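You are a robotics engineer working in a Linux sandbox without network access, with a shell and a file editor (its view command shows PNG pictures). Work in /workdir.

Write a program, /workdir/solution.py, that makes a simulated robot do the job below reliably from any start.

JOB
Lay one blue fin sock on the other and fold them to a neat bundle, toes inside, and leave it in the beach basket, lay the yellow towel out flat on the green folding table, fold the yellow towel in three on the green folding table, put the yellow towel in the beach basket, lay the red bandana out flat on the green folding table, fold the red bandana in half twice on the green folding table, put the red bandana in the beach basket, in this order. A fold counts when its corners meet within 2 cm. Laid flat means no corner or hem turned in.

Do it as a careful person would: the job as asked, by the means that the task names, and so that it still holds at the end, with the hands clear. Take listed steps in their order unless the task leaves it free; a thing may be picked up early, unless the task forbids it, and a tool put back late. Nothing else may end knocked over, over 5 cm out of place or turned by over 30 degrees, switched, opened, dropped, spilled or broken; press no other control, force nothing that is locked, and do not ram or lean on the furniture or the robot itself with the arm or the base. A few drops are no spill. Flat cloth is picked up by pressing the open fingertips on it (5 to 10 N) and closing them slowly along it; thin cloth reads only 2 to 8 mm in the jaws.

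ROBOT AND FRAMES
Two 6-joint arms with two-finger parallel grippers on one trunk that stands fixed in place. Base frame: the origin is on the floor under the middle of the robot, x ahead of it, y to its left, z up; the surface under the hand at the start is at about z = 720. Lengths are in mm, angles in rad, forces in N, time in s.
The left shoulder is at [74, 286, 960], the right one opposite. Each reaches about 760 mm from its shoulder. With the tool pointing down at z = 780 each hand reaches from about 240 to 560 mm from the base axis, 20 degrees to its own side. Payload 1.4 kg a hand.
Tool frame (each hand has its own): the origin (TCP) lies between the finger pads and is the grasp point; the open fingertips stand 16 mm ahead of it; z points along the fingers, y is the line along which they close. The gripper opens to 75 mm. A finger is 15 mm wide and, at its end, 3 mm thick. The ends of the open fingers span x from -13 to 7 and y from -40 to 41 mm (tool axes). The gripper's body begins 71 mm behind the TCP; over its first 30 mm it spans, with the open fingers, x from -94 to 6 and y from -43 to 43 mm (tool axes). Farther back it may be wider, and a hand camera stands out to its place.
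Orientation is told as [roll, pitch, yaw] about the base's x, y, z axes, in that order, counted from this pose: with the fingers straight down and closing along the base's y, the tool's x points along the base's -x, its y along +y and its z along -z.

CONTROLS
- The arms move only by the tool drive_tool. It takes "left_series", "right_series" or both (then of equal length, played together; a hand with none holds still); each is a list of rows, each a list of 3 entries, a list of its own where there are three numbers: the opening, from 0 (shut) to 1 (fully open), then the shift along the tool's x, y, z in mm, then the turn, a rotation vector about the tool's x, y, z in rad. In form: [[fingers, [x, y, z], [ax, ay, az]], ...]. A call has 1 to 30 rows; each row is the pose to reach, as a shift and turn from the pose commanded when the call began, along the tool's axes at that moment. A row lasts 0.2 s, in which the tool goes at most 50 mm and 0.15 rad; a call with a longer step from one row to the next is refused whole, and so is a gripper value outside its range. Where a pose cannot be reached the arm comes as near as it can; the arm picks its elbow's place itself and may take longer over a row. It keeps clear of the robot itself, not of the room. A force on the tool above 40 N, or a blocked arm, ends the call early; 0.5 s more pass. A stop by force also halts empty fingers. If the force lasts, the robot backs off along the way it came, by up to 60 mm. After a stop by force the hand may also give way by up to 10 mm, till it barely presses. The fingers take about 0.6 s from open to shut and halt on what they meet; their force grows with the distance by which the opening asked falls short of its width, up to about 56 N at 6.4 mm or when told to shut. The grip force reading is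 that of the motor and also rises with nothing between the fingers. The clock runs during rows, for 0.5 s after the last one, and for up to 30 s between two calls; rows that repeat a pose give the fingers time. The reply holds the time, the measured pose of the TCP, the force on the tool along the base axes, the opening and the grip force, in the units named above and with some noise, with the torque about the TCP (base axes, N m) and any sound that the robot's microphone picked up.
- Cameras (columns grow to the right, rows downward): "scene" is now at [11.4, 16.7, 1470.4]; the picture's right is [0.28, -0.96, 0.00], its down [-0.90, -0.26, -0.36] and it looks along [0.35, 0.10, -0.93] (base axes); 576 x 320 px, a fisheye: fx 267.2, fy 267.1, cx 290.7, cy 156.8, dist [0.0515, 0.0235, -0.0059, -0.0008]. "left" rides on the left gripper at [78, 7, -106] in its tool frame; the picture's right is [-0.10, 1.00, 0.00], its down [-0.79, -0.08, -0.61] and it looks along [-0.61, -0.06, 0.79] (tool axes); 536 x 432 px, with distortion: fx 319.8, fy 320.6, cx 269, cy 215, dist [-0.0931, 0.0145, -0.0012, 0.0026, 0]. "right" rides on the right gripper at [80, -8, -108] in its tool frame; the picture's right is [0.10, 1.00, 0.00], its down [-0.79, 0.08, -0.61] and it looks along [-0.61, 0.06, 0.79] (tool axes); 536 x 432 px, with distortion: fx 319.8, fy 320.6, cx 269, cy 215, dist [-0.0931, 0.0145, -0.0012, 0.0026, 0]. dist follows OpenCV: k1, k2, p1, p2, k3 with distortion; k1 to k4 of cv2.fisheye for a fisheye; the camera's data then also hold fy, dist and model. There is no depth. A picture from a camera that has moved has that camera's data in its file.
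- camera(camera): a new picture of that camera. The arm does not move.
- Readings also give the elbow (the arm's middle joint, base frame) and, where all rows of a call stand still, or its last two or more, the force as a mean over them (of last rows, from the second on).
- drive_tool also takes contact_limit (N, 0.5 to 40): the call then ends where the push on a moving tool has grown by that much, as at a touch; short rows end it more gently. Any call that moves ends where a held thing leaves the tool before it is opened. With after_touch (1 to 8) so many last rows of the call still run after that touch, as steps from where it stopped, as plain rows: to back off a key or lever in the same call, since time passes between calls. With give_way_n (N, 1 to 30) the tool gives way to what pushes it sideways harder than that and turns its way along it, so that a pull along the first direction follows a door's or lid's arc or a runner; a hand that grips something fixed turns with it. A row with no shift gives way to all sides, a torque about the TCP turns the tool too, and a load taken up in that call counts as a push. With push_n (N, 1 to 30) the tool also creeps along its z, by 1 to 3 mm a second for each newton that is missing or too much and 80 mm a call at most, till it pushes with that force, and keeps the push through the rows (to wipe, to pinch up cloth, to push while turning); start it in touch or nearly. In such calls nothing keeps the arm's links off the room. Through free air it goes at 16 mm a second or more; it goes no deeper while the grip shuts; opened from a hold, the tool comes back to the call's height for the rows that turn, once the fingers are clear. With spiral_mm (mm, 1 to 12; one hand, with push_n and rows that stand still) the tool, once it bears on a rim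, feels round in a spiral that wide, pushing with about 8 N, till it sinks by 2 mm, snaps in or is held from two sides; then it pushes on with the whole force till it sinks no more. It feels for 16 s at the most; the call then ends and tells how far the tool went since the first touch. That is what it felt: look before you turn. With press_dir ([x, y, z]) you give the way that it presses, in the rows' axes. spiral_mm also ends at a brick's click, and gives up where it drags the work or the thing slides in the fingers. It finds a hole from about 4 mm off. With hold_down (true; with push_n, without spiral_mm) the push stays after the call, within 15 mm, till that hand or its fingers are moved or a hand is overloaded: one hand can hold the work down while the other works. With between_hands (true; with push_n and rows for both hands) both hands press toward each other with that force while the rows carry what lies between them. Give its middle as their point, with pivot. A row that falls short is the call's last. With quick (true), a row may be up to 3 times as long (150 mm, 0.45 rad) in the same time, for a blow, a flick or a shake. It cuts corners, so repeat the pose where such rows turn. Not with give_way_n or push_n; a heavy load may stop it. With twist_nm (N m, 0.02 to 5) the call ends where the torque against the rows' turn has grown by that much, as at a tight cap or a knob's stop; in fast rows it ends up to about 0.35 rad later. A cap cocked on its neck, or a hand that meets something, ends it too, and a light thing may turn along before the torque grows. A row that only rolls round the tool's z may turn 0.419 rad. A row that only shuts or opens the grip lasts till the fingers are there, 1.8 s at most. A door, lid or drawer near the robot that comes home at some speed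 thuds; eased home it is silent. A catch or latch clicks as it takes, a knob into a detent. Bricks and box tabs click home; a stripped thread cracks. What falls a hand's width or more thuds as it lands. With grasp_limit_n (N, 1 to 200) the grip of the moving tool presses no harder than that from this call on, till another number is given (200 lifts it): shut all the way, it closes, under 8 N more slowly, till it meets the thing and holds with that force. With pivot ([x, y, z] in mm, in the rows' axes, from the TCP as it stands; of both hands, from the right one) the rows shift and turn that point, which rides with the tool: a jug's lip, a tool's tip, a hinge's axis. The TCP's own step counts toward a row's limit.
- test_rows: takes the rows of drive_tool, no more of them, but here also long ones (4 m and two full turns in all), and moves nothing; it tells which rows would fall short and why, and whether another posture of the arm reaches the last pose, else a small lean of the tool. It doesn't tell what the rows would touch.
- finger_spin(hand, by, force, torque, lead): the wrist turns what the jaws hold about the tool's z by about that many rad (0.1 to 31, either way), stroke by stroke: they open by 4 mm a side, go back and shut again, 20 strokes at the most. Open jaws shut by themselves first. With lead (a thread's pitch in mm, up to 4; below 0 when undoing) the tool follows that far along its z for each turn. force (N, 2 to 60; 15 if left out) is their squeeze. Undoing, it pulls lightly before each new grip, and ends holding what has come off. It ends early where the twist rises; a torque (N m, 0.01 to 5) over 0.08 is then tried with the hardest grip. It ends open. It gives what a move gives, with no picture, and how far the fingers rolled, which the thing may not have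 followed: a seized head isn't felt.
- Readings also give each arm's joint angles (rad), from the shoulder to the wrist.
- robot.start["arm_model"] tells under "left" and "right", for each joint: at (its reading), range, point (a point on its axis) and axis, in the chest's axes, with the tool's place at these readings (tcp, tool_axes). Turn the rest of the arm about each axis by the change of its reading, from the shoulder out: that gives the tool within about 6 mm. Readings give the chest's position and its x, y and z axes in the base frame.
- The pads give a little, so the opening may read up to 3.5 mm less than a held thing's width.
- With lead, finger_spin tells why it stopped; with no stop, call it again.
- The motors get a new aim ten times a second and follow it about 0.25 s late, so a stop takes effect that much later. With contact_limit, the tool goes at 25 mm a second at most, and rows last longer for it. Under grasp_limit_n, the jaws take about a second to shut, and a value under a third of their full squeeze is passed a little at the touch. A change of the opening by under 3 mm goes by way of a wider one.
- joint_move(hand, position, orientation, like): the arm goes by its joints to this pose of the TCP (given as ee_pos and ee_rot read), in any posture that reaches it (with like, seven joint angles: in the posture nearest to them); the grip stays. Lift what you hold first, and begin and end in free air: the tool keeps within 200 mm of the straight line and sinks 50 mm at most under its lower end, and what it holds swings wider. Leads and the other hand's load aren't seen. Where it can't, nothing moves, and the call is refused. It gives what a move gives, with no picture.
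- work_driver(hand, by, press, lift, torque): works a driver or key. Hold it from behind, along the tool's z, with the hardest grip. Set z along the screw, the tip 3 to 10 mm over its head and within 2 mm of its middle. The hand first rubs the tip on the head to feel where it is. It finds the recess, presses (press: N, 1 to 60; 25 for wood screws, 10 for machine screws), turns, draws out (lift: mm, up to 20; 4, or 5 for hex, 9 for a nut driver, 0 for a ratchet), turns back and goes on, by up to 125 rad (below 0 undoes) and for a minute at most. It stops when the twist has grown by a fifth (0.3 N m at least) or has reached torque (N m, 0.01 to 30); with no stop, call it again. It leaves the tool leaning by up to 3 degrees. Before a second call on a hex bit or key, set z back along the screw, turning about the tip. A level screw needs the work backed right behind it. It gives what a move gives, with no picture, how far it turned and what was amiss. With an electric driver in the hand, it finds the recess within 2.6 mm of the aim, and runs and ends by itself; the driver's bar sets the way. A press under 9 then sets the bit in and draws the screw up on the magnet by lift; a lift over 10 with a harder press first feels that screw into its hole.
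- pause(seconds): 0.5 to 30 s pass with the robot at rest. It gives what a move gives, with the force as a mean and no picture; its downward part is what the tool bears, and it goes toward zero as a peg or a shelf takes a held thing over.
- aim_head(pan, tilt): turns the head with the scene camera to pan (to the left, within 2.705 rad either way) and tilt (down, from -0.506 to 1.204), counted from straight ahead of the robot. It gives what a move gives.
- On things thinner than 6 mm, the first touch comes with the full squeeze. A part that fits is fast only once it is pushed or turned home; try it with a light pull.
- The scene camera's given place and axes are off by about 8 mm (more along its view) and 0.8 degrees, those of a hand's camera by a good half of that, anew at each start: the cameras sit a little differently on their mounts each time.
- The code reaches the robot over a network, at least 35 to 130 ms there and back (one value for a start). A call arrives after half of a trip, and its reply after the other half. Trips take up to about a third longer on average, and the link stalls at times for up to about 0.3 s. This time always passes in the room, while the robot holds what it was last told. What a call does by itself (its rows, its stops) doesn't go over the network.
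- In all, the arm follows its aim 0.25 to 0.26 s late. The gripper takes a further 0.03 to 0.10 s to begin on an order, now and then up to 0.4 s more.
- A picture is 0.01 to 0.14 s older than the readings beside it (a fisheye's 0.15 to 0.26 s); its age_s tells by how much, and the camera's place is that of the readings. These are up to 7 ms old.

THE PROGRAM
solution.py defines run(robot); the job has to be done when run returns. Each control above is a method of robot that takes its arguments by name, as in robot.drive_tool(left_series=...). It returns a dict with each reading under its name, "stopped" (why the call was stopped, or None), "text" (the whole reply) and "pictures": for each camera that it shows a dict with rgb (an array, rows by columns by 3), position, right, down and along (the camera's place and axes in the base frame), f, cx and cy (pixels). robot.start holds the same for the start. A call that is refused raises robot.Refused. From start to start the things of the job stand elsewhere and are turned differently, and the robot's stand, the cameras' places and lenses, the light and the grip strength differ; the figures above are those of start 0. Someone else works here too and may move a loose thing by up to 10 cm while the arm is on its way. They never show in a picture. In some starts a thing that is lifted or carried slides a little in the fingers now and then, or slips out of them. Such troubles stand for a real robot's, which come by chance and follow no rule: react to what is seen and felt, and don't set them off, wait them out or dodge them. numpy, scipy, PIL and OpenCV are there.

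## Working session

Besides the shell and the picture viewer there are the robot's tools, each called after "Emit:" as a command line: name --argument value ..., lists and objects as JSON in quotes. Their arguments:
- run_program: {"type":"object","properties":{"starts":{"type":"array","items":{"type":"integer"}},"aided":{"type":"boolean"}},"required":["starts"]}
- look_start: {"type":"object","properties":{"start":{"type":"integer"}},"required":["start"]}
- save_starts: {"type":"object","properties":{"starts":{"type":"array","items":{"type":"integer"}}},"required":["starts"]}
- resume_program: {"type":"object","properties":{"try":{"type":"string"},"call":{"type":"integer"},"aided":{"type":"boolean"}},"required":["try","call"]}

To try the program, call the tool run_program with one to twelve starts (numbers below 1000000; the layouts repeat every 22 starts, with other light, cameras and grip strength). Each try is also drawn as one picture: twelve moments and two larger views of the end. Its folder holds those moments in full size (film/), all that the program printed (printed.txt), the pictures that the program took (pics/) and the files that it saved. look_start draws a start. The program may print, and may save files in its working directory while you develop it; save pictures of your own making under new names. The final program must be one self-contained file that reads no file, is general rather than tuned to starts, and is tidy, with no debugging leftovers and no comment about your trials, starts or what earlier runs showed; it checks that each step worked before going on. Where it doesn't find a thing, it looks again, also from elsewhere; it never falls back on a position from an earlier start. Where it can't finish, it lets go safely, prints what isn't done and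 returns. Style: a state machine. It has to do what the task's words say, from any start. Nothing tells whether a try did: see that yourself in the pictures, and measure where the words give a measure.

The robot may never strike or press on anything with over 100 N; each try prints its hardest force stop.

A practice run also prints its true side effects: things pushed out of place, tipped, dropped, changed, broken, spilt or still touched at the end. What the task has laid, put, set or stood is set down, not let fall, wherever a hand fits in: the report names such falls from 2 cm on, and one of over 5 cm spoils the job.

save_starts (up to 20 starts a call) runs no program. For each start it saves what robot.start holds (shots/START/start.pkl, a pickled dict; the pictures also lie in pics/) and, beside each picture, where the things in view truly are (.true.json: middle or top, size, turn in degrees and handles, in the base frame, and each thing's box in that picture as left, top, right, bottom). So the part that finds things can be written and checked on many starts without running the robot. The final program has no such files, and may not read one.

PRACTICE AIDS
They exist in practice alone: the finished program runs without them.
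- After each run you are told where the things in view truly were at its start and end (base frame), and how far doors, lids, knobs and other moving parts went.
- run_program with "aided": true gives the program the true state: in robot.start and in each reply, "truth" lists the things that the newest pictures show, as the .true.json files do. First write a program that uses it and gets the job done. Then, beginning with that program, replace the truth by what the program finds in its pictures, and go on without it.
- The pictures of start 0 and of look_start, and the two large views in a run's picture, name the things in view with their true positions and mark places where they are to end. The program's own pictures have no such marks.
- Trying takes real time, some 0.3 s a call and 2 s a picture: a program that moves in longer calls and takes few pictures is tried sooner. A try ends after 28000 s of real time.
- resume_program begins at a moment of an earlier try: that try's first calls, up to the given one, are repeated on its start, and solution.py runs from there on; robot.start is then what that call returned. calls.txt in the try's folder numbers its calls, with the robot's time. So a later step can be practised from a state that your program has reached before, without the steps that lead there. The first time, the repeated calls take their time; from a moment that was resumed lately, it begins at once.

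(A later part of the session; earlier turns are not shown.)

```bash
cd /workdir && cat src/f_bench.py
```

```text
# ---------------------------------------------------------------- the table and what the hands do on it

TRAVEL_HEIGHT = 150.0
PINCH_FORCE = 6.0
SLIDE_FORCE = 4.0
STROKE_FORCE = 1.5
SLIDE_STRETCH = 8.0


def run_through(flags, index):
    """The first and last index of the longest run of true flags that comes near index."""
    labels, count = ndimage.label(flags)
    runs = [np.nonzero(labels == i + 1)[0] for i in range(count)]
    runs = [run for run in runs if run[0] - 30 < index < run[-1] + 30 and len(run) > 100]
    if not runs:
        raise Setback("the green table is not in view")
    return max(runs, key=len)[[0, -1]]


def find_table(chart, basket):
    """The table's top, as far as it is seen, up to the basket's outer side."""
    green = chart.mask("green")
    cloths = grown(chart.mask("blue") | chart.mask("yellow") | chart.mask("red"), 3)
    share = green.astype(float) / np.maximum((chart.seen & ~cloths | green)[abs(chart.grid[:, 0, 1]) < 400].sum(0), 60)
    xs, ys = chart.grid[0, :, 0], chart.grid[:, 0, 1]
    near, far = run_through(share[abs(ys) < 400].sum(0) > 0.3, np.searchsorted(xs, 400))
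    side = np.sign(basket.centre[1])
    covered = (green | (basket.inside(chart.grid) > -25))[:, near:far].mean(1) > 0.15
    right, left = run_through(covered & (side * ys < (side * basket.corners()[:, 1]).max()), np.searchsorted(ys, 0))
    low, high = np.array([xs[near], ys[right]]), np.array([xs[far], ys[left]])
    return Rect((low + high) / 2, 0.0, high - low)


def rim_lines(chart):
    """How much each cell of a chart looks like a piece of the basket's thin teal rim."""
    r, g, b = cv2.GaussianBlur(chart.image, (0, 0), 1).transpose(2, 0, 1)
    teal = (b - r) / (r + g + b + 0.3) * chart.seen
    ridges = np.clip(cv2.morphologyEx(teal, cv2.MORPH_TOPHAT, disc(12 / chart.step)), 0, 0.15)
    return cv2.GaussianBlur(ridges, (0, 0), 4 / chart.step) * shrunk(chart.seen, 3)


def find_basket(chart):
    """The basket's rim round its weave, on a chart drawn at the rim's height."""
    rim = rim_lines(chart)
    weave = shrunk(grown(chart.mask("tan"), 1), 1)
    parts = pieces(grown(shrunk(weave, 20 / chart.step), 20 / chart.step), 45000 / chart.step**2)
    guesses = [Rect.around(chart.grid[part]) for part in parts]
    fits = [fitted_rim(chart, rim, guess) for guess in guesses if guess.size.max() < 600]
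    strength, basket = max(fits, key=lambda fit: fit[0], default=(0.0, None))
    note("rim", [round(f[0], 3) for f in fits])  # dbg
    if strength < 0.08:
        raise Setback("the basket is not in view")
    return basket


def fitted_rim(chart, rim, guess):
    """Moves each side of a guessed rectangle onto the strongest line beside it."""
    best = (-1.0, None)
    shifts = np.arange(-20, 36, 2.0)
    for angle in guess.angle + np.radians(np.arange(-4, 4.1, 0.5)):
        axes = Rect(guess.centre, angle, guess.size).axes
        total, sides = 0.0, np.zeros((2, 2))
        for i, j in itertools.product(range(2), range(2)):
            offsets = (2 * j - 1) * (guess.size[i] / 2 + shifts)
            along = np.linspace(-0.4, 0.4, 60)[:, None] * guess.size[1 - i] * axes[1 - i]
            strength = chart.at(rim, guess.centre + offsets[:, None, None] * axes[i] + along).mean(1)
            total, sides[i, j] = total + strength.max(), offsets[strength.argmax()]
        if total > best[0]:
            best = total, Rect(guess.centre + sides.mean(1) @ axes, angle, sides[:, 1] - sides[:, 0])
    return best


def matched_rim(chart, basket):
    """The basket moved to where its rim shows on a chart, if that is clearly elsewhere."""
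    rim, best = np.float32(rim_lines(chart)), (-1.0, basket)
    reach = int(np.linalg.norm(basket.size) / 2 / chart.step) + 2
    for angle in basket.angle + np.radians(np.arange(-24, 24.1, 1.0)):
        stamp = np.zeros((2 * reach + 1,) * 2, np.float32)
        cv2.polylines(stamp, [np.int32(np.round(Rect((0, 0), angle, basket.size).corners() / chart.step + reach))], True, 1)
        _, score, _, cell = cv2.minMaxLoc(cv2.matchTemplate(rim, stamp / stamp.sum(), cv2.TM_CCORR))
        if score > best[0]:
            best = score, Rect(chart.low + chart.step * (np.array(cell) + reach), angle, basket.size)
    before = rim[abs(basket.inside(chart.grid)) < chart.step / 2].mean()
    note("basket", before * 100, best[0] * 100, best[1].centre - basket.centre, best[1].angle - basket.angle)  # dbg
    return best[1] if best[0] > max(0.015, 1.5 * before) else basket


class Bench:
    """The table, the basket, and the basic handgrips."""

    RIM_HEIGHT = 40.0

    def __init__(self, rig):
        self.rig = rig
        self.table = None
        self.basket = None

    @property
    def near(self):
        """The x from which on things lie on the table and in view."""
        return max(self.table.corners()[0][0], 200.0)

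    @property
    def middle(self):
        """The y of the middle of the working space."""
        return self.midway(275.0)

    @property
    def basket_hand(self):
        return "left" if self.basket.centre[1] > 0 else "right"

    def midway(self, room):
        """The y nearest to between the arms that leaves so much room toward the table's end and the basket."""
        right, left = self.table.corners()[[0, 2], 1]
        if self.basket_hand == "right":
            right = self.basket.corners()[:, 1].max()
        else:
            left = self.basket.corners()[:, 1].min()
        return float(np.clip(0.0, right + room, left - room))

    def by_basket(self, ahead, aside):
        """The place so far from the basket's middle, ahead and away from the robot's middle."""
        return self.basket.centre + np.array([ahead, aside * SIDE[self.basket_hand]]) @ self.basket.axes

    def nook(self):
        """Where the socks go, ahead and aside: into the basket's far outer corner, or its near inner one if that is out of reach."""
        places = (120, 72), (70, 72), (-118, -68)
        return next((place for place in places if dist(self.by_basket(*place), ARM_BASE[self.basket_hand]) < 655), places[-1])

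    def over_rim(self, hand, pose):
        """The pose, raised as far as is needed to keep the gripper's body off the basket's rim."""
        if pose is None:
            raise Setback("the basket is out of reach")
        balls = pose_balls(hand, pose)[1:len(TOOL_BALLS)]
        beside = abs(self.basket.inside(balls[:, :2]))
        lows = balls[:, 2] - np.sqrt(np.maximum((balls[:, 3] + 6)**2 - beside**2, 0))
        lowest_point = lows[beside < balls[:, 3] + 6].min(initial=math.inf)
        return altered(pose, rise=max(0.0, TABLE_Z + self.RIM_HEIGHT - lowest_point))

    # -- getting about

    def travel(self, goals, clearance=TRAVEL_HEIGHT):
        """Takes empty hands to these poses, over everything that lies on the table and clear of each other."""
        starts = {hand: self.rig.pose(hand) for hand in HANDS}
        for paths in plan_travel(starts, {**starts, **goals}, clearance):
            self.rig.move(paths, speed=420.0, turn_rate=1.3, quick=True)

    def roomy(self, hand, pose):
        """Whether the arm keeps to the room over the table, or to the robot's own width."""
        reach = 560.0 if self.table is None else max(560.0, (SIDE[hand] * self.table.corners()[:, 1]).max() + 25)
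        balls = pose_balls(hand, pose)
        return (SIDE[hand] * balls[:, 1] + np.minimum(balls[:, 3], 54)).max() < reach

    def parking(self, hand, bearing):
        """The arm drawn in, and swung outward by up to this angle."""
        poses = [stance(hand, ARM_BASE[hand] + 270 * direction(angle * SIDE[hand]), 215, gap=50)
                 for angle in np.arange(bearing, min(bearing, 0.3) - 0.05, -0.1)]
        return next((pose for pose in poses if self.roomy(hand, pose)), poses[-1])

    def park(self, hands=HANDS, wide=False):
        """Swings the arms out of the head camera's view of the table's middle."""
        self.travel({hand: self.parking(hand, 1.2 if wide else 0.55) for hand in hands})
        for hand in hands:
            self.rig.anchor(hand)

    # -- looking

    def overview(self, pan=0.0, height=3.0):
        low, _, high, _ = self.table.corners(margin=30)
        return Chart(self.rig.look_from_head(pan), low, high, 2.0, height)

    def survey(self):
        """Finds the table and the basket, looking past the arms swung in and then swung out."""
        self.travel({hand: self.parking(hand, -0.6) for hand in HANDS})
        views = [self.rig.look_from_head(pan) for pan in (0.6, -0.6)]
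        self.park(wide=True)
        views.append(self.rig.look_from_head())
        level, at_rim = ([Chart(view, (120, -1150), (1050, 1150), 3.0, height) for view in views]
                         for height in (0.0, self.RIM_HEIGHT))
        for charts in (level, at_rim):
            for other in charts[1:]:
                charts[0].seen = shrunk(charts[0].seen, 8) | charts[0].seen & ~other.seen
                charts[0].complete_with(other)
        self.basket = find_basket(at_rim[0])
        self.table = find_table(level[0], self.basket)
        note("table", self.table.centre, self.table.size, "basket", self.basket.centre, self.basket.size, self.basket.angle)  # dbg
        show("survey", at_rim[0], [self.basket.corners(), self.table.corners()])  # dbg

    def track_basket(self):
        """Looks where the basket stands now, from the hand beside it and from the head; returns the hand's view."""
        hand, centre = self.basket_hand, self.basket.centre
        views = [self.rig.look_from_head(0.6 * SIDE[hand]), self.rig.look_from_hand(hand)]
        wide, close = (Chart(view, centre - 390, centre + 390, 3.0, self.RIM_HEIGHT) for view in views)
        wide.complete_with(close)
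        self.basket = matched_rim(wide, self.basket)
        show("track", wide, [self.basket.corners()])  # dbg
        return views[1]

    def look_into_basket(self, colour):
        """The patches of this colour in and round the basket, as a hand's camera sees them from above."""
        hand, centre = self.basket_hand, self.basket.centre
        poses = (self.viewpoint(hand, centre + back * unit(ARM_BASE[hand] - centre), height)
                 for back in sorted(range(-100, 300, 20), key=abs) for height in (340.0, 300.0, 260.0))
        self.travel({hand: self.over_rim(hand, next((pose for pose in poses if pose is not None), None))})
        chart = Chart(self.track_basket(), centre - 330, centre + 330, 2.0, 18.0)
        return chart.patches(colour, 2000, self.off_weave(chart) & (self.table.inside(chart.grid) > -10))

    def off_weave(self, chart):
        """The cells of a chart that show something else than the basket's weave, which may pass for yellow."""
        return chart.seen & ~(chart.mask("weave") & (self.basket.inside(chart.grid) > -50))

    def on_table(self, chart):
        """The cells of a chart that show the table's top rather than the basket or the floor."""
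        rim = self.basket.corners(margin=6)
        lean = 1 + self.RIM_HEIGHT / 700
        shadow = cv2.convexHull(np.vstack([rim, rim * lean]).astype(np.float32))[:, 0]
        return (self.table.inside(chart.grid) > -8) & ~chart.polygon(shadow) & chart.seen

    def close_look(self, hand, xy, radius=150.0, height=3.0):
        return Chart(self.rig.look_from_hand(hand), xy - radius, xy + radius, 1.0, height)

    def viewpoint(self, hand, target, height=200.0, twist=0.0):
        """A pose from which the hand's camera sees the target clear of the fingers."""
        yaw = outward(hand, target) + twist
        for tilt in np.arange(-0.25, 1.0, 0.05):
            camera = tool_axes([0, 0, 0, 0.0, tilt, 0.0, 0]) @ [75.0, 0.0, -123.0]
            back = (height + camera[2]) * math.tan(tilt + 0.36) + camera[0]
            pose = stance(hand, target - back * direction(yaw), height, yaw, tilt, JAW, max_tilt=tilt, min_tilt=tilt)
            if pose is not None:
                return pose
        return None

    def calibrate(self):
        """Matches the hands to the head camera, by the socks' outlines and light touches on the table."""
        rig = self.rig
        self.park(wide=True)
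        rig.mounts["scene"] = np.zeros(6)
        scene = rig.look_from_head()
        chart = Chart(scene, *self.table.corners()[[0, 2]], 2.0, Calibration.LEVEL - TABLE_Z)
        socks = chart.patches("blue", 8000, self.on_table(chart))
        if not socks:
            raise Setback("the socks are not in view")
        calibration = Calibration(scene, socks)
        middle = np.mean([sock.centre for sock in socks], axis=0)
        bare = chart.grid[chart.depth(grown(chart.mask("green"), 2) & self.on_table(chart)) > 60][::7]
        for hand in HANDS:
            arm = rig.arms[hand]
            shots = [(middle, 260, 0.0), (middle, 230, -0.8), (middle, 230, 0.8), (middle - [70, 0], 130, 0.0),
                     (middle + [90, 0], 150, 0.4 * SIDE[hand]), (middle, 190, -0.3 * SIDE[hand]), (middle, 330, 0.0)]
            poses = [self.viewpoint(hand, *shot) for shot in shots]
            for pose in [pose for pose in poses if pose is not None][:5]:
                self.travel({hand: pose}, clearance=130)
                calibration.add_picture(arm, rig.snapshot(hand), "blue")
            for wish, tilt in (((280, 130 * SIDE[hand]), 0.0), ((570, 130 * SIDE[hand]), 0.45)):
                spots = (stance(hand, xy, 25, tilt=tilt, max_tilt=PINCH_TILT, gap=10)
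                         for xy in bare[np.argsort(dist(bare, wish))][:300])
                pose = next((pose for pose in spots if pose is not None), None)
                if pose is not None:
                    self.travel({hand: pose})
                    if self.touch(hand, pose):
                        calibration.add_touch(arm)
            self.park([hand])
        if calibration.solve() > 3.0:
            raise Setback("the cameras do not agree on where the socks lie")
        calibration.apply(rig)

    def set_up(self):
        self.survey()
        self.calibrate()
        self.survey()
        return DONE

    def touch(self, hand, pose):
        """Lowers the fingertips until the table holds them up."""
        for height in (-5, -12, -19, -26):
            self.rig.move({hand: altered(pose, height=height)}, speed=60)
            level = self.rig.arms[hand].tip()[2]
            if level - (TABLE_Z + height) > 9:
                return True
        return False

    # -- gripping

    def clear_of_plate(self, hand, pose):
        """A pinch's pose, tilted a little if the arm would else have to roll a finger off the table to spare its plate."""
        def crowding(trial):
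            return max(0.0, 9 - plate_gap(hand, self.rig.arms[hand].joints_for(pressing(hand, trial, PINCH_FORCE))))

        trials = [pose + change * np.eye(len(pose))[TILT] for change in (0.0, 0.1, -0.1, 0.2, -0.2)]
        return min((trial for trial in trials if abs(trial[TILT]) < PINCH_TILT + 0.1), key=crowding)

    def settle(self, goals, speed=120.0, tolerance=1.5):
        """Moves to these poses and takes out the sideways error that the joints' friction leaves."""
        self.rig.move({hand: [altered(goal, rise=25), goal] for hand, goal in goals.items()}, speed)
        errors = {hand: goal[:2] - self.rig.arms[hand].tip()[:2] for hand, goal in goals.items()}
        return {hand: altered(goal, goal[:2] + np.clip(errors[hand], -8, 8) * (dist(errors[hand], 0) > tolerance))
                for hand, goal in goals.items()}

    def press(self, poses, thickness, force):
        """Sets the fingertips on the cloth under these poses and presses on it."""
        poses = self.settle({hand: altered(pose, height=thickness + 10) for hand, pose in poses.items()})
        poses = {hand: altered(pose, height=thickness / 2) for hand, pose in poses.items()}
        self.rig.move({hand: [pose, pressing(hand, pose, force)] for hand, pose in poses.items()}, speed=55)

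    def slide(self, paths, thickness):
        """Presses the fingertips on the cloth and takes it along these paths, keeping it taut between two hands."""
        if len(paths) == 2:
            paths = {hand: [altered(pose, pose[:2] + stretch * unit(pose[:2] - other[:2])) for pose, other, stretch
                            in zip(path, paths[OTHER[hand]], np.linspace(0, SLIDE_STRETCH, len(path)))]
                     for hand, path in paths.items()}
        self.travel({hand: altered(path[0], height=HOVER) for hand, path in paths.items()})
        self.press({hand: path[0] for hand, path in paths.items()}, thickness, SLIDE_FORCE)
        self.rig.move({hand: [pressing(hand, pose, SLIDE_FORCE) for pose in path] for hand, path in paths.items()}, speed=80)
        self.rig.move({hand: [path[-1], altered(path[-1], height=HOVER)] for hand, path in paths.items()}, speed=130)

    def stroke(self, hand, path, rest, thickness):
        """Strokes the cloth lightly along this path, while the other hand holds it down in the pose rest."""
        self.travel({hand: altered(path[0], height=HOVER), OTHER[hand]: altered(rest, height=HOVER)}, clearance=90)
        self.rig.move({hand: altered(path[0], rise=20), OTHER[hand]: altered(rest, height=thickness + 10)}, speed=120)
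        self.rig.move({OTHER[hand]: [rest, pressing(OTHER[hand], rest, PINCH_FORCE)],
                       hand: [altered(path[0], rise=10), path[0]] + [pressing(hand, pose, STROKE_FORCE) for pose in path]}, speed=60)
        self.rig.move({hand: [altered(path[-1], height=height) for height in (25, HOVER)],
                       OTHER[hand]: [rest, altered(rest, height=HOVER)]}, speed=120)

    def pinch(self, poses, thickness, shifts):
        """Presses the open fingertips on the cloth under these poses and closes them slowly along it."""
        rig = self.rig
        self.press(poses, thickness, PINCH_FORCE)
        note("pinch", {h: (rig.arms[h].tip().round(), rig.arms[h].force, round(rig.pose(h)[Z] - TABLE_Z)) for h in poses}, level=2)  # dbg
        try:
            rig.play({hand: [altered(rig.pose(hand), rig.pose(hand)[:2] + (1 - share) * shifts[hand], gap=share * pose[GAP])
                             for share in (0.72, 0.45, 0.2, 0.0)] for hand, pose in poses.items()})
        except Setback:
            rig.play({hand: [altered(rig.pose(hand), gap=0.0)] for hand in poses})
        note("  width", {h: rig.arms[h].width for h in poses}, level=2)  # dbg

    def release(self, hands, gap=30.0):
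        """Opens the hands and lifts them off."""
        opened = {hand: altered(self.rig.pose(hand), gap=min(JAW, self.rig.arms[hand].width + gap)) for hand in hands}
        self.rig.move(opened, speed=70)
        self.rig.move({hand: altered(pose, rise=45) for hand, pose in opened.items()}, speed=120)

    def smooth_out(self, ways, sweep=38.0):
        """Lets go with the inner fingers keeping still, and strokes the pinched cloth outward these ways."""
        arms = self.rig.arms
        stroke = [{hand: altered(arms[hand].pose, gap=arms[hand].width + 22) for hand in ways}]
        for out in np.linspace(0, sweep, 5):
            places = {hand: np.maximum(pose[:2] + (pose[GAP] / 2 + out) * ways[hand], [PLATE_FRONT + 62, -math.inf])
                      for hand, pose in stroke[0].items()}
            try:
                poses = {hand: arms[hand].leaned_into_reach(altered(pose, places[hand])) for hand, pose in stroke[0].items()}
            except Setback:
                break
            if len(poses) == 2 and arms_gap(poses) < min(ARMS_APART, arms_gap(stroke[0])) - 5:
                break
            stroke.append(poses)
        first, last = ({hand: altered(pose, rise=pose[GAP] / 2 * abs(math.sin(pose[ROLL]))) for hand, pose in poses.items()}
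                       for poses in (stroke[:2][-1], stroke[-1]))
        self.rig.move(first, speed=60)
        self.rig.move(last, speed=70)
        self.rig.move({hand: [altered(last[hand], rise=25), altered(first[hand], rise=45, gap=JAW)] for hand in ways}, speed=130)

    def part_arms(self):
        """Swings the arms a little away from each other if they have come close."""
        poses = {hand: self.rig.pose(hand) for hand in HANDS}
        if arms_gap(poses) < ARMS_APART + 10:
            for hand, pose in poses.items():
                pose[:2] = ARM_BASE[hand] + turned(pose[:2] - ARM_BASE[hand], 0.15 * SIDE[hand])
                pose[Z:TILT] += 15, 0.15 * SIDE[hand]
            self.rig.move(poses, speed=100)

    def let_go(self):
        """Lays down whatever the hands hold, on the table or in the basket below them, and opens them."""
        rig, paths = self.rig, {}
        shut = [hand for hand in HANDS if rig.pose(hand)[GAP] < 1]
        for hand in shut:
            pose = rig.pose(hand)
            height = pose[Z] - TABLE_Z
            if height < 200 and self.basket.inside(pose[:2]) > -40:
                paths[hand] = [altered(pose, height=min(height, self.RIM_HEIGHT + 10))]
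            elif height > 30:
                y = np.clip(pose[Y], self.middle - 200, self.middle + 200) if height > 200 else pose[Y]
                x = np.clip(pose[X] - 0.4 * height, min(pose[X], 290), 600)
                paths[hand] = [poise(hand, (pose[X], y), height, pose[YAW], lean_of(pose)),
                               poise(hand, (x, y), 20, pose[YAW], lean_of(pose) * (height < 150))]
        try:
            if any(rig.arms[hand].holds() for hand in paths):
                rig.move(paths, speed=180)
        finally:
            self.part_arms()
            if shut:
                self.release(shut)
```

```bash
cd /workdir && cat src/g_cloth.py; sed -n 1,260p src/i_spread.py
```

```text
# ---------------------------------------------------------------- towel and bandana: seeing

class Crease:
    """One fold of a cloth.

    It runs turned by so much from the fold before, and is made toward this heading, the cloth's middle lying at x.
    The cloth lies in so many layers before, and has this size along and across afterward.
    """

    def __init__(self, turn, toward, x, layers, size):
        self.turn, self.toward, self.x, self.layers, self.size = turn, toward, x, layers, size


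class Fabric:
    """A kind of cloth: its colour, thickness and size, how deep a pinch must go at a corner, and its folds."""

    def __init__(self, name, colour, thickness, sides, bite, creases=()):
        self.name, self.colour, self.thickness, self.sides, self.bite = name, colour, thickness, sides, bite
        self.creases = creases


SOCKS = Fabric("sock", "blue", 5.0, (85.0, 390.0), 40.0)
TOWEL = Fabric("towel", "yellow", 5.0, (295.0, 497.0), 38.0, (Crease(math.pi, math.pi, 490.0, 1, (170.0, 300.0)),))
BANDANA = Fabric("bandana", "red", 2.0, (416.0, 416.0), 33.0,
                 (Crease(0.0, 0.0, 478.0, 1, (210.0, 418.0)), Crease(math.pi / 2, math.pi, 430.0, 2, (210.0, 210.0))))


class Quad:
    """A flat or folded cloth as a four-sided shape, told along that one of its axes which lies nearest to a hint.

    Its corners run counter-clockwise from the back right one, and are fitted to the straight sides that meet there.
    """

    def __init__(self, patch, hint, bite=0.0):
        box = Rect.around(patch.outline)
        self.patch, self.way = patch, max([*box.axes, *-box.axes], key=lambda axis: axis @ hint)
        points = np.roll(box.corners(), -np.argmin(box.corners() @ (self.way + perp(self.way))), 0)
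        self.corners = [HemCorner(points[i], unit([points[i - 1] - points[i], points[i - 3] - points[i]]), bite) for i in range(4)]
        for corner in self.corners:
            point = corner.sighted([patch])
            corner.point = (corner.point if point is None else point) + 4 * corner.inward
        self.points = np.array([corner.point for corner in self.corners])
        self.sides = dist(self.points, np.roll(self.points, -1, 0))

    def excess(self, size):
        """By how much each side is longer than in a rectangle of this size, along and across."""
        return self.sides - np.tile(size, 2)

    def matches(self, size):
        """Whether the shape is what a neat fold to this size leaves."""
        excess = self.excess(size)
        return excess.min() > -22 and excess[::2].max() < 13 and excess[1::2].max() < 18 and self.nicks().max() < 24

    def nicks(self):
        """How far the cloth stays back from each corner."""
        return np.array([((self.patch.outline - corner.point) @ corner.inward).min() for corner in self.corners])

    def dent(self):
        """How far the sides sink in between the corners."""
        ring = self.patch.outline[self.patch.real & (dist(self.patch.outline[:, None], self.points).min(1) > 45)]
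        inward = perp(unit(np.roll(self.points, -1, 0) - self.points))
        return ((ring[:, None] - self.points) * inward).sum(-1).min(1).max(initial=0.0)


class Hold:
    """A place on a cloth's outline to pick it up by, and how much it is worth: most at a corner of its own."""

    def __init__(self, index, spot, worth):
        self.index, self.spot, self.point, self.worth = index, spot, spot.point, worth


class Sheet:
    """A cloth as it lies: which parts of its outline are its own hems and corners rather than folds."""

    def __init__(self, patch, fabric):
        self.patch, self.fabric = patch, fabric
        image = patch.chart.image
        self.pale = image.min(-1) / (image.max(-1) + 0.05)
        hems = self.beside_border() if fabric is BANDANA else self.square_to_stripes()
        self.hems = ndimage.uniform_filter1d(hems, 7, mode="wrap")
        self.tree = cKDTree(patch.outline)
        self.corners = [(corner, self.freedom(corner)) for corner in patch.corners()]

    def inside(self, layer, depths):
        """A layer's values at these depths inside each point of the outline."""
        patch = self.patch
        normals = unit(ndimage.gaussian_filter1d(patch.normals, 3, axis=0, mode="wrap"))
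        cells = patch.chart.cells(patch.outline[:, None] - normals[:, None] * np.asarray(depths)[:, None])
        return ndimage.map_coordinates(layer, [cells[..., 1], cells[..., 0]], order=1)

    def beside_border(self):
        pale = self.inside(self.pale, np.arange(5.0, 33.0))
        ridge = (pale[:, 7:-7] - np.maximum(pale[:, :-14], pale[:, 14:])).max(1)
        return np.clip((ndimage.uniform_filter1d(ridge, 7, mode="wrap") - 0.05) / 0.1, 0, 1)

    def square_to_stripes(self):
        patch, step = self.patch, self.patch.chart.step
        rows, cols = np.gradient(cv2.GaussianBlur(self.pale, (0, 0), 2 / step), step)
        slope = (cols + 1j * rows) * shrunk(patch.mask, 9 / step)
        grain = slope**4 / (abs(slope)**2 + 1e-9)
        real, imag, power = (self.inside(cv2.GaussianBlur(np.float32(layer), (0, 0), 22 / step), [25.0])[:, 0]
                             for layer in (grain.real, grain.imag, abs(grain)))
        normals = unit(ndimage.gaussian_filter1d(patch.normals, 4, axis=0, mode="wrap")) @ [1, 1j]
        agreement = ((real + 1j * imag) / normals**4).real / (power + 1e-5)
        return np.clip((agreement - 0.35) / 0.4, 0, 1)

    def freedom(self, corner):
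        """How sure it is that this is one of the cloth's own corners, lying free."""
        index = self.tree.query(corner.point)[1]
        legs = [self.hems[(index + way * np.arange(10, 26)) % len(self.hems)].mean() for way in (1, -1)]
        return float(corner.squareness()**0.4 * (0.1 + 0.9 * min(legs))**0.7 * (0.2 + 0.8 * max(legs)))

    def holds(self):
        patch, bite = self.patch, self.fabric.bite
        found = [Hold(self.tree.query(corner.point)[1], Spot(corner.point, corner.inward, bite, pointed=True), 0.2 + freedom)
                 for corner, freedom in self.corners]
        bend = (np.roll(patch.normals, 8, 0) * np.roll(patch.normals, -8, 0)).sum(1)
        for i in range(0, len(patch.outline), 8):
            if patch.real[i] and bend[i] > 0.75 and all(dist(c.point, patch.outline[i]) > 30 for c, _ in self.corners):
                inward = -patch.normals.take(range(i - 5, i + 6), 0, mode="wrap").mean(0)
                found.append(Hold(i, Spot(patch.outline[i], inward, bite - 3), 0.1 + 0.35 * self.hems[i]))
        return found

    def hem_between(self, first, second):
        """How sure it is that one and the same hem runs between two places of the outline."""
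        ring, count = self.patch.outline, len(self.hems)
        if (second - first) % count > count / 2:
            first, second = second, first
        run = np.arange(first, first + (second - first) % count + 1) % count
        detour = len(run) * Patch.SPACING / dist(ring[first], ring[second])
        return self.hems[run[8:-8]].mean()**2 * np.clip((1.16 - detour) / 0.1, 0, 1)

    def openness(self):
        return self.patch.area / math.prod(self.fabric.sides)

    def promise(self, a, b):
        """How open the cloth is likely to hang from these two holds."""
        span, short, long = dist(a.point, b.point), *self.fabric.sides
        if span < 170:
            return 0.0
        hem = self.hem_between(a.index, b.index)
        reach = np.clip((span / short - 0.35) / 0.5, 0, 1) * min(span / long, 1.0)**(0.7 * (1 - hem))
        return a.worth * b.worth * reach * (0.5 if span > 1.06 * long else 0.7 + 2.5 * hem)

    def quad(self):
        """The cloth's shape, told along its longer axis and away from the robot."""
        box = Rect.around(self.patch.outline)
        axis = box.axes[int(box.size[1] > box.size[0] + 80)]
        return Quad(self.patch, axis * math.copysign(1.0, axis[0]), self.fabric.bite)

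    def flaws(self):
        """By how many mm the cloth's sides, and its corners, fail to lie as in a full rectangle."""
        quad = self.quad()
        note("FLAT", quad.excess(self.fabric.sides[::-1]).round(), quad.nicks().round(), quad.dent(), true_state(self.fabric.colour, quad.points))  # dbg
        return max(abs(quad.excess(self.fabric.sides[::-1])).max() - 14, quad.dent() - 11), quad.nicks().max() - 11
# ---------------------------------------------------------------- handling cloth

HANG_HEIGHT = 620.0
# How far ahead the hands are, row by row, as they swing a hanging cloth out.
SWING = (360, 440, 570, 670, 620, 535, 460, 390)
LONG_SWING = (385, 465, 597, 700, 670, 585, 500, 420)
SWING_MIDDLE = 456.0
OVERTURN = 1.06
SMOOTH_SLIDE = 5200.0
STROKE_RUN = 85.0
WARP_LEEWAY = 5.0
# How much deeper each try of a pinch goes, and how far the hand rolls onto its outer finger for it.
PINCH_TRIES = ((0.0, 0.04), (6.0, 0.1), (10.0, 0.17), (18.0, 0.0))
LAYER_TRIES = ((3.0, 0.05), (6.0, 0.07), (12.0, 0.04), (6.0, 0.1), (12.0, 0.15))


def trailing(length, run):
    """(way gone, height) of a hand that lays a hanging cloth so that its end trails behind and does not tuck under."""
    lead = min(150.0, 0.35 * run)
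    return [(0.0, length + 20), (0.3 * lead, length - 15), (lead, length - 0.5 * lead),
            ((lead + run) / 2, 0.42 * (length - 0.5 * lead)), (run - 25, 22.0), (run, 6.0)]


def upright(pose):
    """Whether there is such a pose, and the hand stands steep enough in it to press on cloth."""
    return pose is not None and dist(lean_of(pose), 0) < 0.75


def on_far_side(left, right):
    """Whether the cloth lies on the robot's side of these two spots."""
    return (left.inward + right.inward) @ perp(unit(left.point - right.point)) > 0.5


def rumpling(cells, flow, first, second):
    """How much two hands at these places push and shear, rather than pull, a cloth whose cells are to go these ways."""
    offsets = cells - np.array([first, second])[:, None]
    ahead, aside = (offsets * flow).sum(-1), (offsets * perp(flow)).sum(-1)
    load = abs(aside.mean(1)).max() / (dist(first, second) + 1)
    return (0.5 + load) * (np.clip(ahead, 0, None)**2 + 0.4 * aside**2).min(0).mean()


class Handler:
    """Finds, takes and carries one kind of cloth."""

    def __init__(self, bench, fabric):
        self.bench, self.rig, self.fabric = bench, bench.rig, fabric
        self.chart = None

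    def find(self):
        """The patches of this cloth on the table, largest first, from a view that shows them whole if any does."""
        bench, views = self.bench, []
        for wide, pan in ((False, 0.0), (True, 0.0), (True, 0.5), (True, -0.5)):
            bench.park(wide=wide)
            chart = bench.overview(pan)
            patches = chart.patches(self.fabric.colour, 3000, bench.on_table(chart))
            views.append((min((patch.real.mean() for patch in patches), default=-1.0), patches))
            if views[-1][0] > 0.97:
                break
        patches = max(views, key=lambda view: view[0])[1]
        if not patches:
            raise Setback(f"the {self.fabric.name} is not in view")
        self.chart = patches[0].chart
        return patches

    def handiest(self, grips):
        if not grips:
            raise Setback(f"the {self.fabric.name} lies out of reach")
        return min(grips, key=lambda grip: grip.cost)

    def closer(self, hand, spot):
        """The spot as the hand's own camera sees it."""
        chart = self.bench.close_look(hand, spot.point)
        point = spot.sighted(chart.patches(self.fabric.colour, 600, self.bench.off_weave(chart)))
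        if point is None:
            raise Setback(f"the {self.fabric.name} is not where it was seen")
        note("closer", hand, spot.point, point - spot.point, level=2)  # dbg
        show("close", chart, [], [point], self.fabric.colour)  # dbg
        return spot.shifted(point - spot.point)

    def left_behind(self, hand):
        """Whether a layer of cloth, with its white border, shows beyond the corner that this hand has lifted."""
        view, arm = self.rig.look_from_hand(hand), self.rig.arms[hand]
        below = view.on_plane(view.pixels(arm.tip()), TABLE_Z)[0]
        chart = Chart(view, below - 110, below + 110, 1.0)
        cloth, beyond = chart.mask(self.fabric.colour), (chart.grid - below) @ unit(np.cross(arm.frame()[1][:, 0], arm.tip() - view.origin)[:2])
        beyond *= -np.sign(beyond[cloth].sum())
        border = (chart.mask("white") & ~grown(chart.mask("green"), 4) & (chart.image[..., 1] > 0.75 * chart.image[..., 0])
                  & (dist(chart.grid, below) > 25))
        note("  behind", hand, (beyond[cloth] > 27).sum(), (beyond[border] > 10).sum(), np.sort(dist(own(self.fabric.colour), arm.tip()))[:2].round())  # dbg
        return (beyond[cloth] > 27).sum() >= 20 and (beyond[border] > 10).sum() >= 15

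    def take(self, grips, steady=0.0, layered=False, dip=0.0, pad=0.0):
        """Pinches the spots and lifts them a little; tells how far inside each spot the cloth is held.

        With steady, the inner finger keeps still, so that the rest of the cloth stays in place.
        With layered, the pinch is repeated until it has the lowest layer too.
        The pad is how much thicker than one layer all that lies under the fingers is.
        """
        bench, rig = self.bench, self.rig
        bench.travel({hand: altered(grip.pose, height=HOVER + pad, gap=70) for hand, grip in grips.items()})
        spots, bites = {hand: grip.spot for hand, grip in grips.items()}, {}
        for deeper, roll in LAYER_TRIES if layered else PINCH_TRIES:
            spots = {hand: self.closer(hand, spot) for hand, spot in spots.items()}
            poses = {hand: spot.pose(grips[hand].pose, deeper, dip + roll) for hand, spot in spots.items()}
            if steady or deeper:
                poses = {hand: bench.clear_of_plate(hand, pose) for hand, pose in poses.items()}
            halves = {hand: pose[GAP] / 2 * spots[hand].closing(pose) for hand, pose in poses.items()}
            bites.update({hand: (spot.depth + deeper) * spot.inward for hand, spot in spots.items()})
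            bench.pinch(poses, self.fabric.thickness + pad, {hand: steady * half for hand, half in halves.items()})
            w0 = {h: rig.arms[h].width for h in spots}  # dbg
            lifted = {hand: altered(pose, pose[:2] + (steady + 0.3 * layered) * halves[hand], 45 if layered else 14 + pad, gap=0)
                      for hand, pose in poses.items()}
            try:
                rig.move(lifted, speed=110)
            except Setback:
                rig.move(lifted, speed=110)
            note("PINCH", self.fabric.name, deeper, roll, [(poses[h][:2].round(), round(wrap(heading(perp(grips[h].spot.inward)) - poses[h][YAW], math.pi), 2), round(poses[h][TILT], 2), w0[h], rig.arms[h].width, nearest(self.fabric.colour, rig.arms[h].tip())) for h in spots])  # dbg
            partial = [hand for hand in spots if layered and rig.arms[hand].holds() and self.left_behind(hand)]
            if partial:
                shots(rig, partial)  # dbg
                rig.move({hand: altered(lifted[hand], poses[hand][:2] + halves[hand], 9 + self.fabric.thickness)
                          for hand in partial}, speed=110)
                bench.smooth_out({hand: -spots[hand].inward for hand in partial})
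            spots = {hand: spot for hand, spot in spots.items() if not rig.arms[hand].holds()}
            if not spots:
                return bites
            rig.move({hand: altered(poses[hand], height=HOVER + pad, gap=70) for hand in spots})
        raise Setback(f"the pinch missed the {self.fabric.name}")

    def stroke(self, ends, way, rests, level):
        """Strokes the cloth this way up to the first of these ends that is in reach, and tells whether one is.

        The other hand holds the cloth, which lies so high, at one of the rests.
        """
        for end, hand, slant in itertools.product(ends, sorted(HANDS, key=lambda hand: -SIDE[hand] * way[1]), (0.0, -0.6, 0.6)):
            other, bearing = OTHER[hand], outward(hand, end)
            yaw = bearing + wrap(heading(perp(way)) + slant - bearing, math.pi)
            path = [poise(hand, end - run * way, level / 2, yaw) for run in (STROKE_RUN, 0.0)]
            if not all(map(upright, path)):
                continue
            balls = np.array([pose_balls(hand, pose) for pose in path])
            leans = (0.0, 0.0), 0.4 * way, (0.0, 0.4 * SIDE[hand]), (0.0, 0.7 * SIDE[hand])
            for place, lean, twist in itertools.product(rests, leans, (0.0, -0.9, 0.9)):
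                rest = poise(other, place, level / 2, outward(other, place) + twist, lean)
                if upright(rest) and balls_gap(balls, pose_balls(other, rest)[None]).min() > ARMS_APART + 12:
                    note("stroke", hand, end.round(), way, dist(end, ends[0]), place.round())  # dbg
                    self.bench.stroke(hand, [altered(pose, gap=2) for pose in path], altered(rest, gap=40), level)
                    return True
        return False

    def flatten(self, corner, level):
        """Strokes a corner out toward its tip, and tells whether the hands reach it."""
        return self.stroke([corner.point + depth * corner.inward for depth in (-10, 0, 10, 20)], -corner.inward,
                           [corner.point + depth * corner.inward for depth in (210, 235, 185)], level)

    def check_held(self, hands):
        if not all(self.rig.arms[hand].holds() for hand in hands):
            raise Setback(f"the {self.fabric.name} slipped out of the fingers")

    def hanging_length(self, hands):
        """How far the cloth reaches down from the hands."""
        x, y, z = np.mean([self.rig.arms[hand].tip() for hand in hands], axis=0)
        view = self.rig.look_from_head()
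        ys, zs = np.meshgrid(y + np.arange(-260, 260, 4.0), np.arange(z, TABLE_Z, -4.0))
        where = view.pixels(np.stack([np.full_like(ys, x), ys, zs], -1)).astype(np.float32)
        cloth = shrunk(coloured(cv2.remap(view.image, where, None, cv2.INTER_LINEAR), self.fabric.colour), 1)
        parts = pieces(grown(cloth, 4), 300)
        if not parts:
            raise Setback(f"the {self.fabric.name} does not hang from the hands")
        return z - zs[parts[0] & cloth].min() + 4


class SheetHandler(Handler):
    """Lays out the towel or the bandana, and slides it about on the table."""

    def __init__(self, bench, fabric):
        super().__init__(bench, fabric)
        self.released, self.known, self.shunned, self.presented, self.stroked = [], [], [], [], set()
        self.diagonal, self.opened = False, False
        self.slides, self.leeway = 0, 0.0
        self.way = direction(0.0)
        self.chance = np.random.default_rng(0)

    def look(self):
        sheet = Sheet(self.find()[0], self.fabric)
        show(self.fabric.name, sheet.patch.chart, [], [sheet.patch.outline[sheet.hems > 0.5][::4] + 8 * sheet.patch.normals[sheet.hems > 0.5][::4], [c.point for c, f in sheet.corners if f > 0.5]], self.fabric.colour)  # dbg
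        return sheet

    def both(self, steps, **pace):
        """Takes both hands through a list of wishes."""
        self.rig.move(clear_path(steps, {hand: self.rig.pose(hand) for hand in HANDS}), **pace)

    def trail(self, grip, worth):
        """Hangs the cloth from one hand and draws it out across the table, so that a corner comes last."""
        rig, hand, middle = self.rig, grip.hand, self.bench.middle
        self.take({hand: grip})
        held = rig.pose(hand)
        rig.move({hand: [altered(held, height=HOVER), poise(hand, [max(held[X], 300), held[Y]], 260, held[YAW]),
                         poise(hand, (480, middle), HANG_HEIGHT)]})
        length = min(self.hanging_length([hand]), math.hypot(*self.fabric.sides) - 15)
        start, end = np.array([500, middle - 210 * SIDE[hand]]), np.array([330, middle + 250 * SIDE[hand]])
        note("length", length, lowest(self.fabric.colour, rig), level=2)  # dbg
        path = [poise(hand, start + along * unit(end - start), height)
                for along, height in trailing(length, dist(start, end))]
        rig.move({hand: path[:4]}, speed=380, turn_rate=1.6, quick=True)
        rig.move({hand: path[4:]}, speed=170)
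        self.bench.release([hand])
        self.remember([(end, worth)], diagonal=False)
        self.known.append((end + length * unit(start - end), 0.7))

    def remember(self, places, diagonal):
        """Notes where the hands let go, what those holds were worth, and whether they were opposite corners."""
        self.released, self.diagonal = [place for place, _ in places], diagonal
        self.known = [(place, 1.7 if diagonal else worth) for place, worth in places]
        self.shunned, self.presented, self.stroked, self.slides = [], [], set(), 0

    def laying_finish(self, left, right):
        """Where two hands hold the cloth up abreast, and by how much they turn for that.

        An open cloth is not taken by its far side if it is too long to be laid outward.
        """
        swing = wrap(math.pi / 2 - heading(left.point - right.point))
        lengthwise = dist(left.point, right.point) < 0.7 * self.fabric.sides[1]
        if abs(swing) > 1.2 or self.opened and lengthwise and on_far_side(left, right):
            return []
        return [(self.aloft() + [0, SIDE[hand] * dist(left.point, right.point) / 2],
                 swing + wrap(-heading(spot.inward) - swing, math.pi)) for hand, spot in zip(HANDS, (left, right))]

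    def aloft(self):
        return np.array([450.0, self.bench.middle])

    def abreast(self, grips, x, height, span):
        """The wishes of two hands that hold the cloth up square to the robot."""
        return {hand: (np.array([x, self.bench.middle + SIDE[hand] * span / 2]), height,
                       grip.pose[YAW] + grip.turn,
                       np.array([max(0.0, height - 40) / 430, -SIDE[hand] * np.clip((340 - span) / 300, 0, 0.5)]))
                for hand, grip in grips.items()}

    def plan_hoist(self, grips):
        left, right = (grips[hand].pose[:2] for hand in HANDS)
        centre, span, swing = (left + right) / 2, dist(left, right), wrap(math.pi / 2 - heading(left - right))
        steps = [{hand: (centre + share * (self.aloft() - centre) + turned(grip.pose[:2] - centre, share * swing) * (1 - 20 / span),
                         height, grip.pose[YAW] + share * grip.turn, (1 - share) * lean_of(grip.pose))
                  for hand, grip in grips.items()}
                 for share, height in ((0.0, HOVER), (0.12, 150), (0.3, 270), (0.55, 370), (0.8, 460), (1.0, 530))]
        steps[-1] = self.abreast(grips, self.aloft()[0], 530, span - 20)
        hoist = clear_path(steps, {hand: grip.pose for hand, grip in grips.items()})
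        clear_path([self.abreast(grips, x, height, span - 20) for x, height in ((670, 450), (460, 220), (self.bench.near + 40, 8))],
                   {hand: hoist[hand][-1] for hand in HANDS})
        return hoist

    def tauten(self, grips):
        """Draws the hands apart till the cloth holds them back, and tells how far apart they then are."""
        rig = self.rig
        span = dist(*(rig.pose(hand)[:2] for hand in HANDS))
        for asked in np.arange(span + 20, 1.06 * math.hypot(*self.fabric.sides), 18):
            self.both([self.abreast(grips, self.aloft()[0], 530, asked)])
            self.check_held(HANDS)
            span = dist(*(arm.tip() for arm in rig.arms.values()))
            if asked - span > 13:
```

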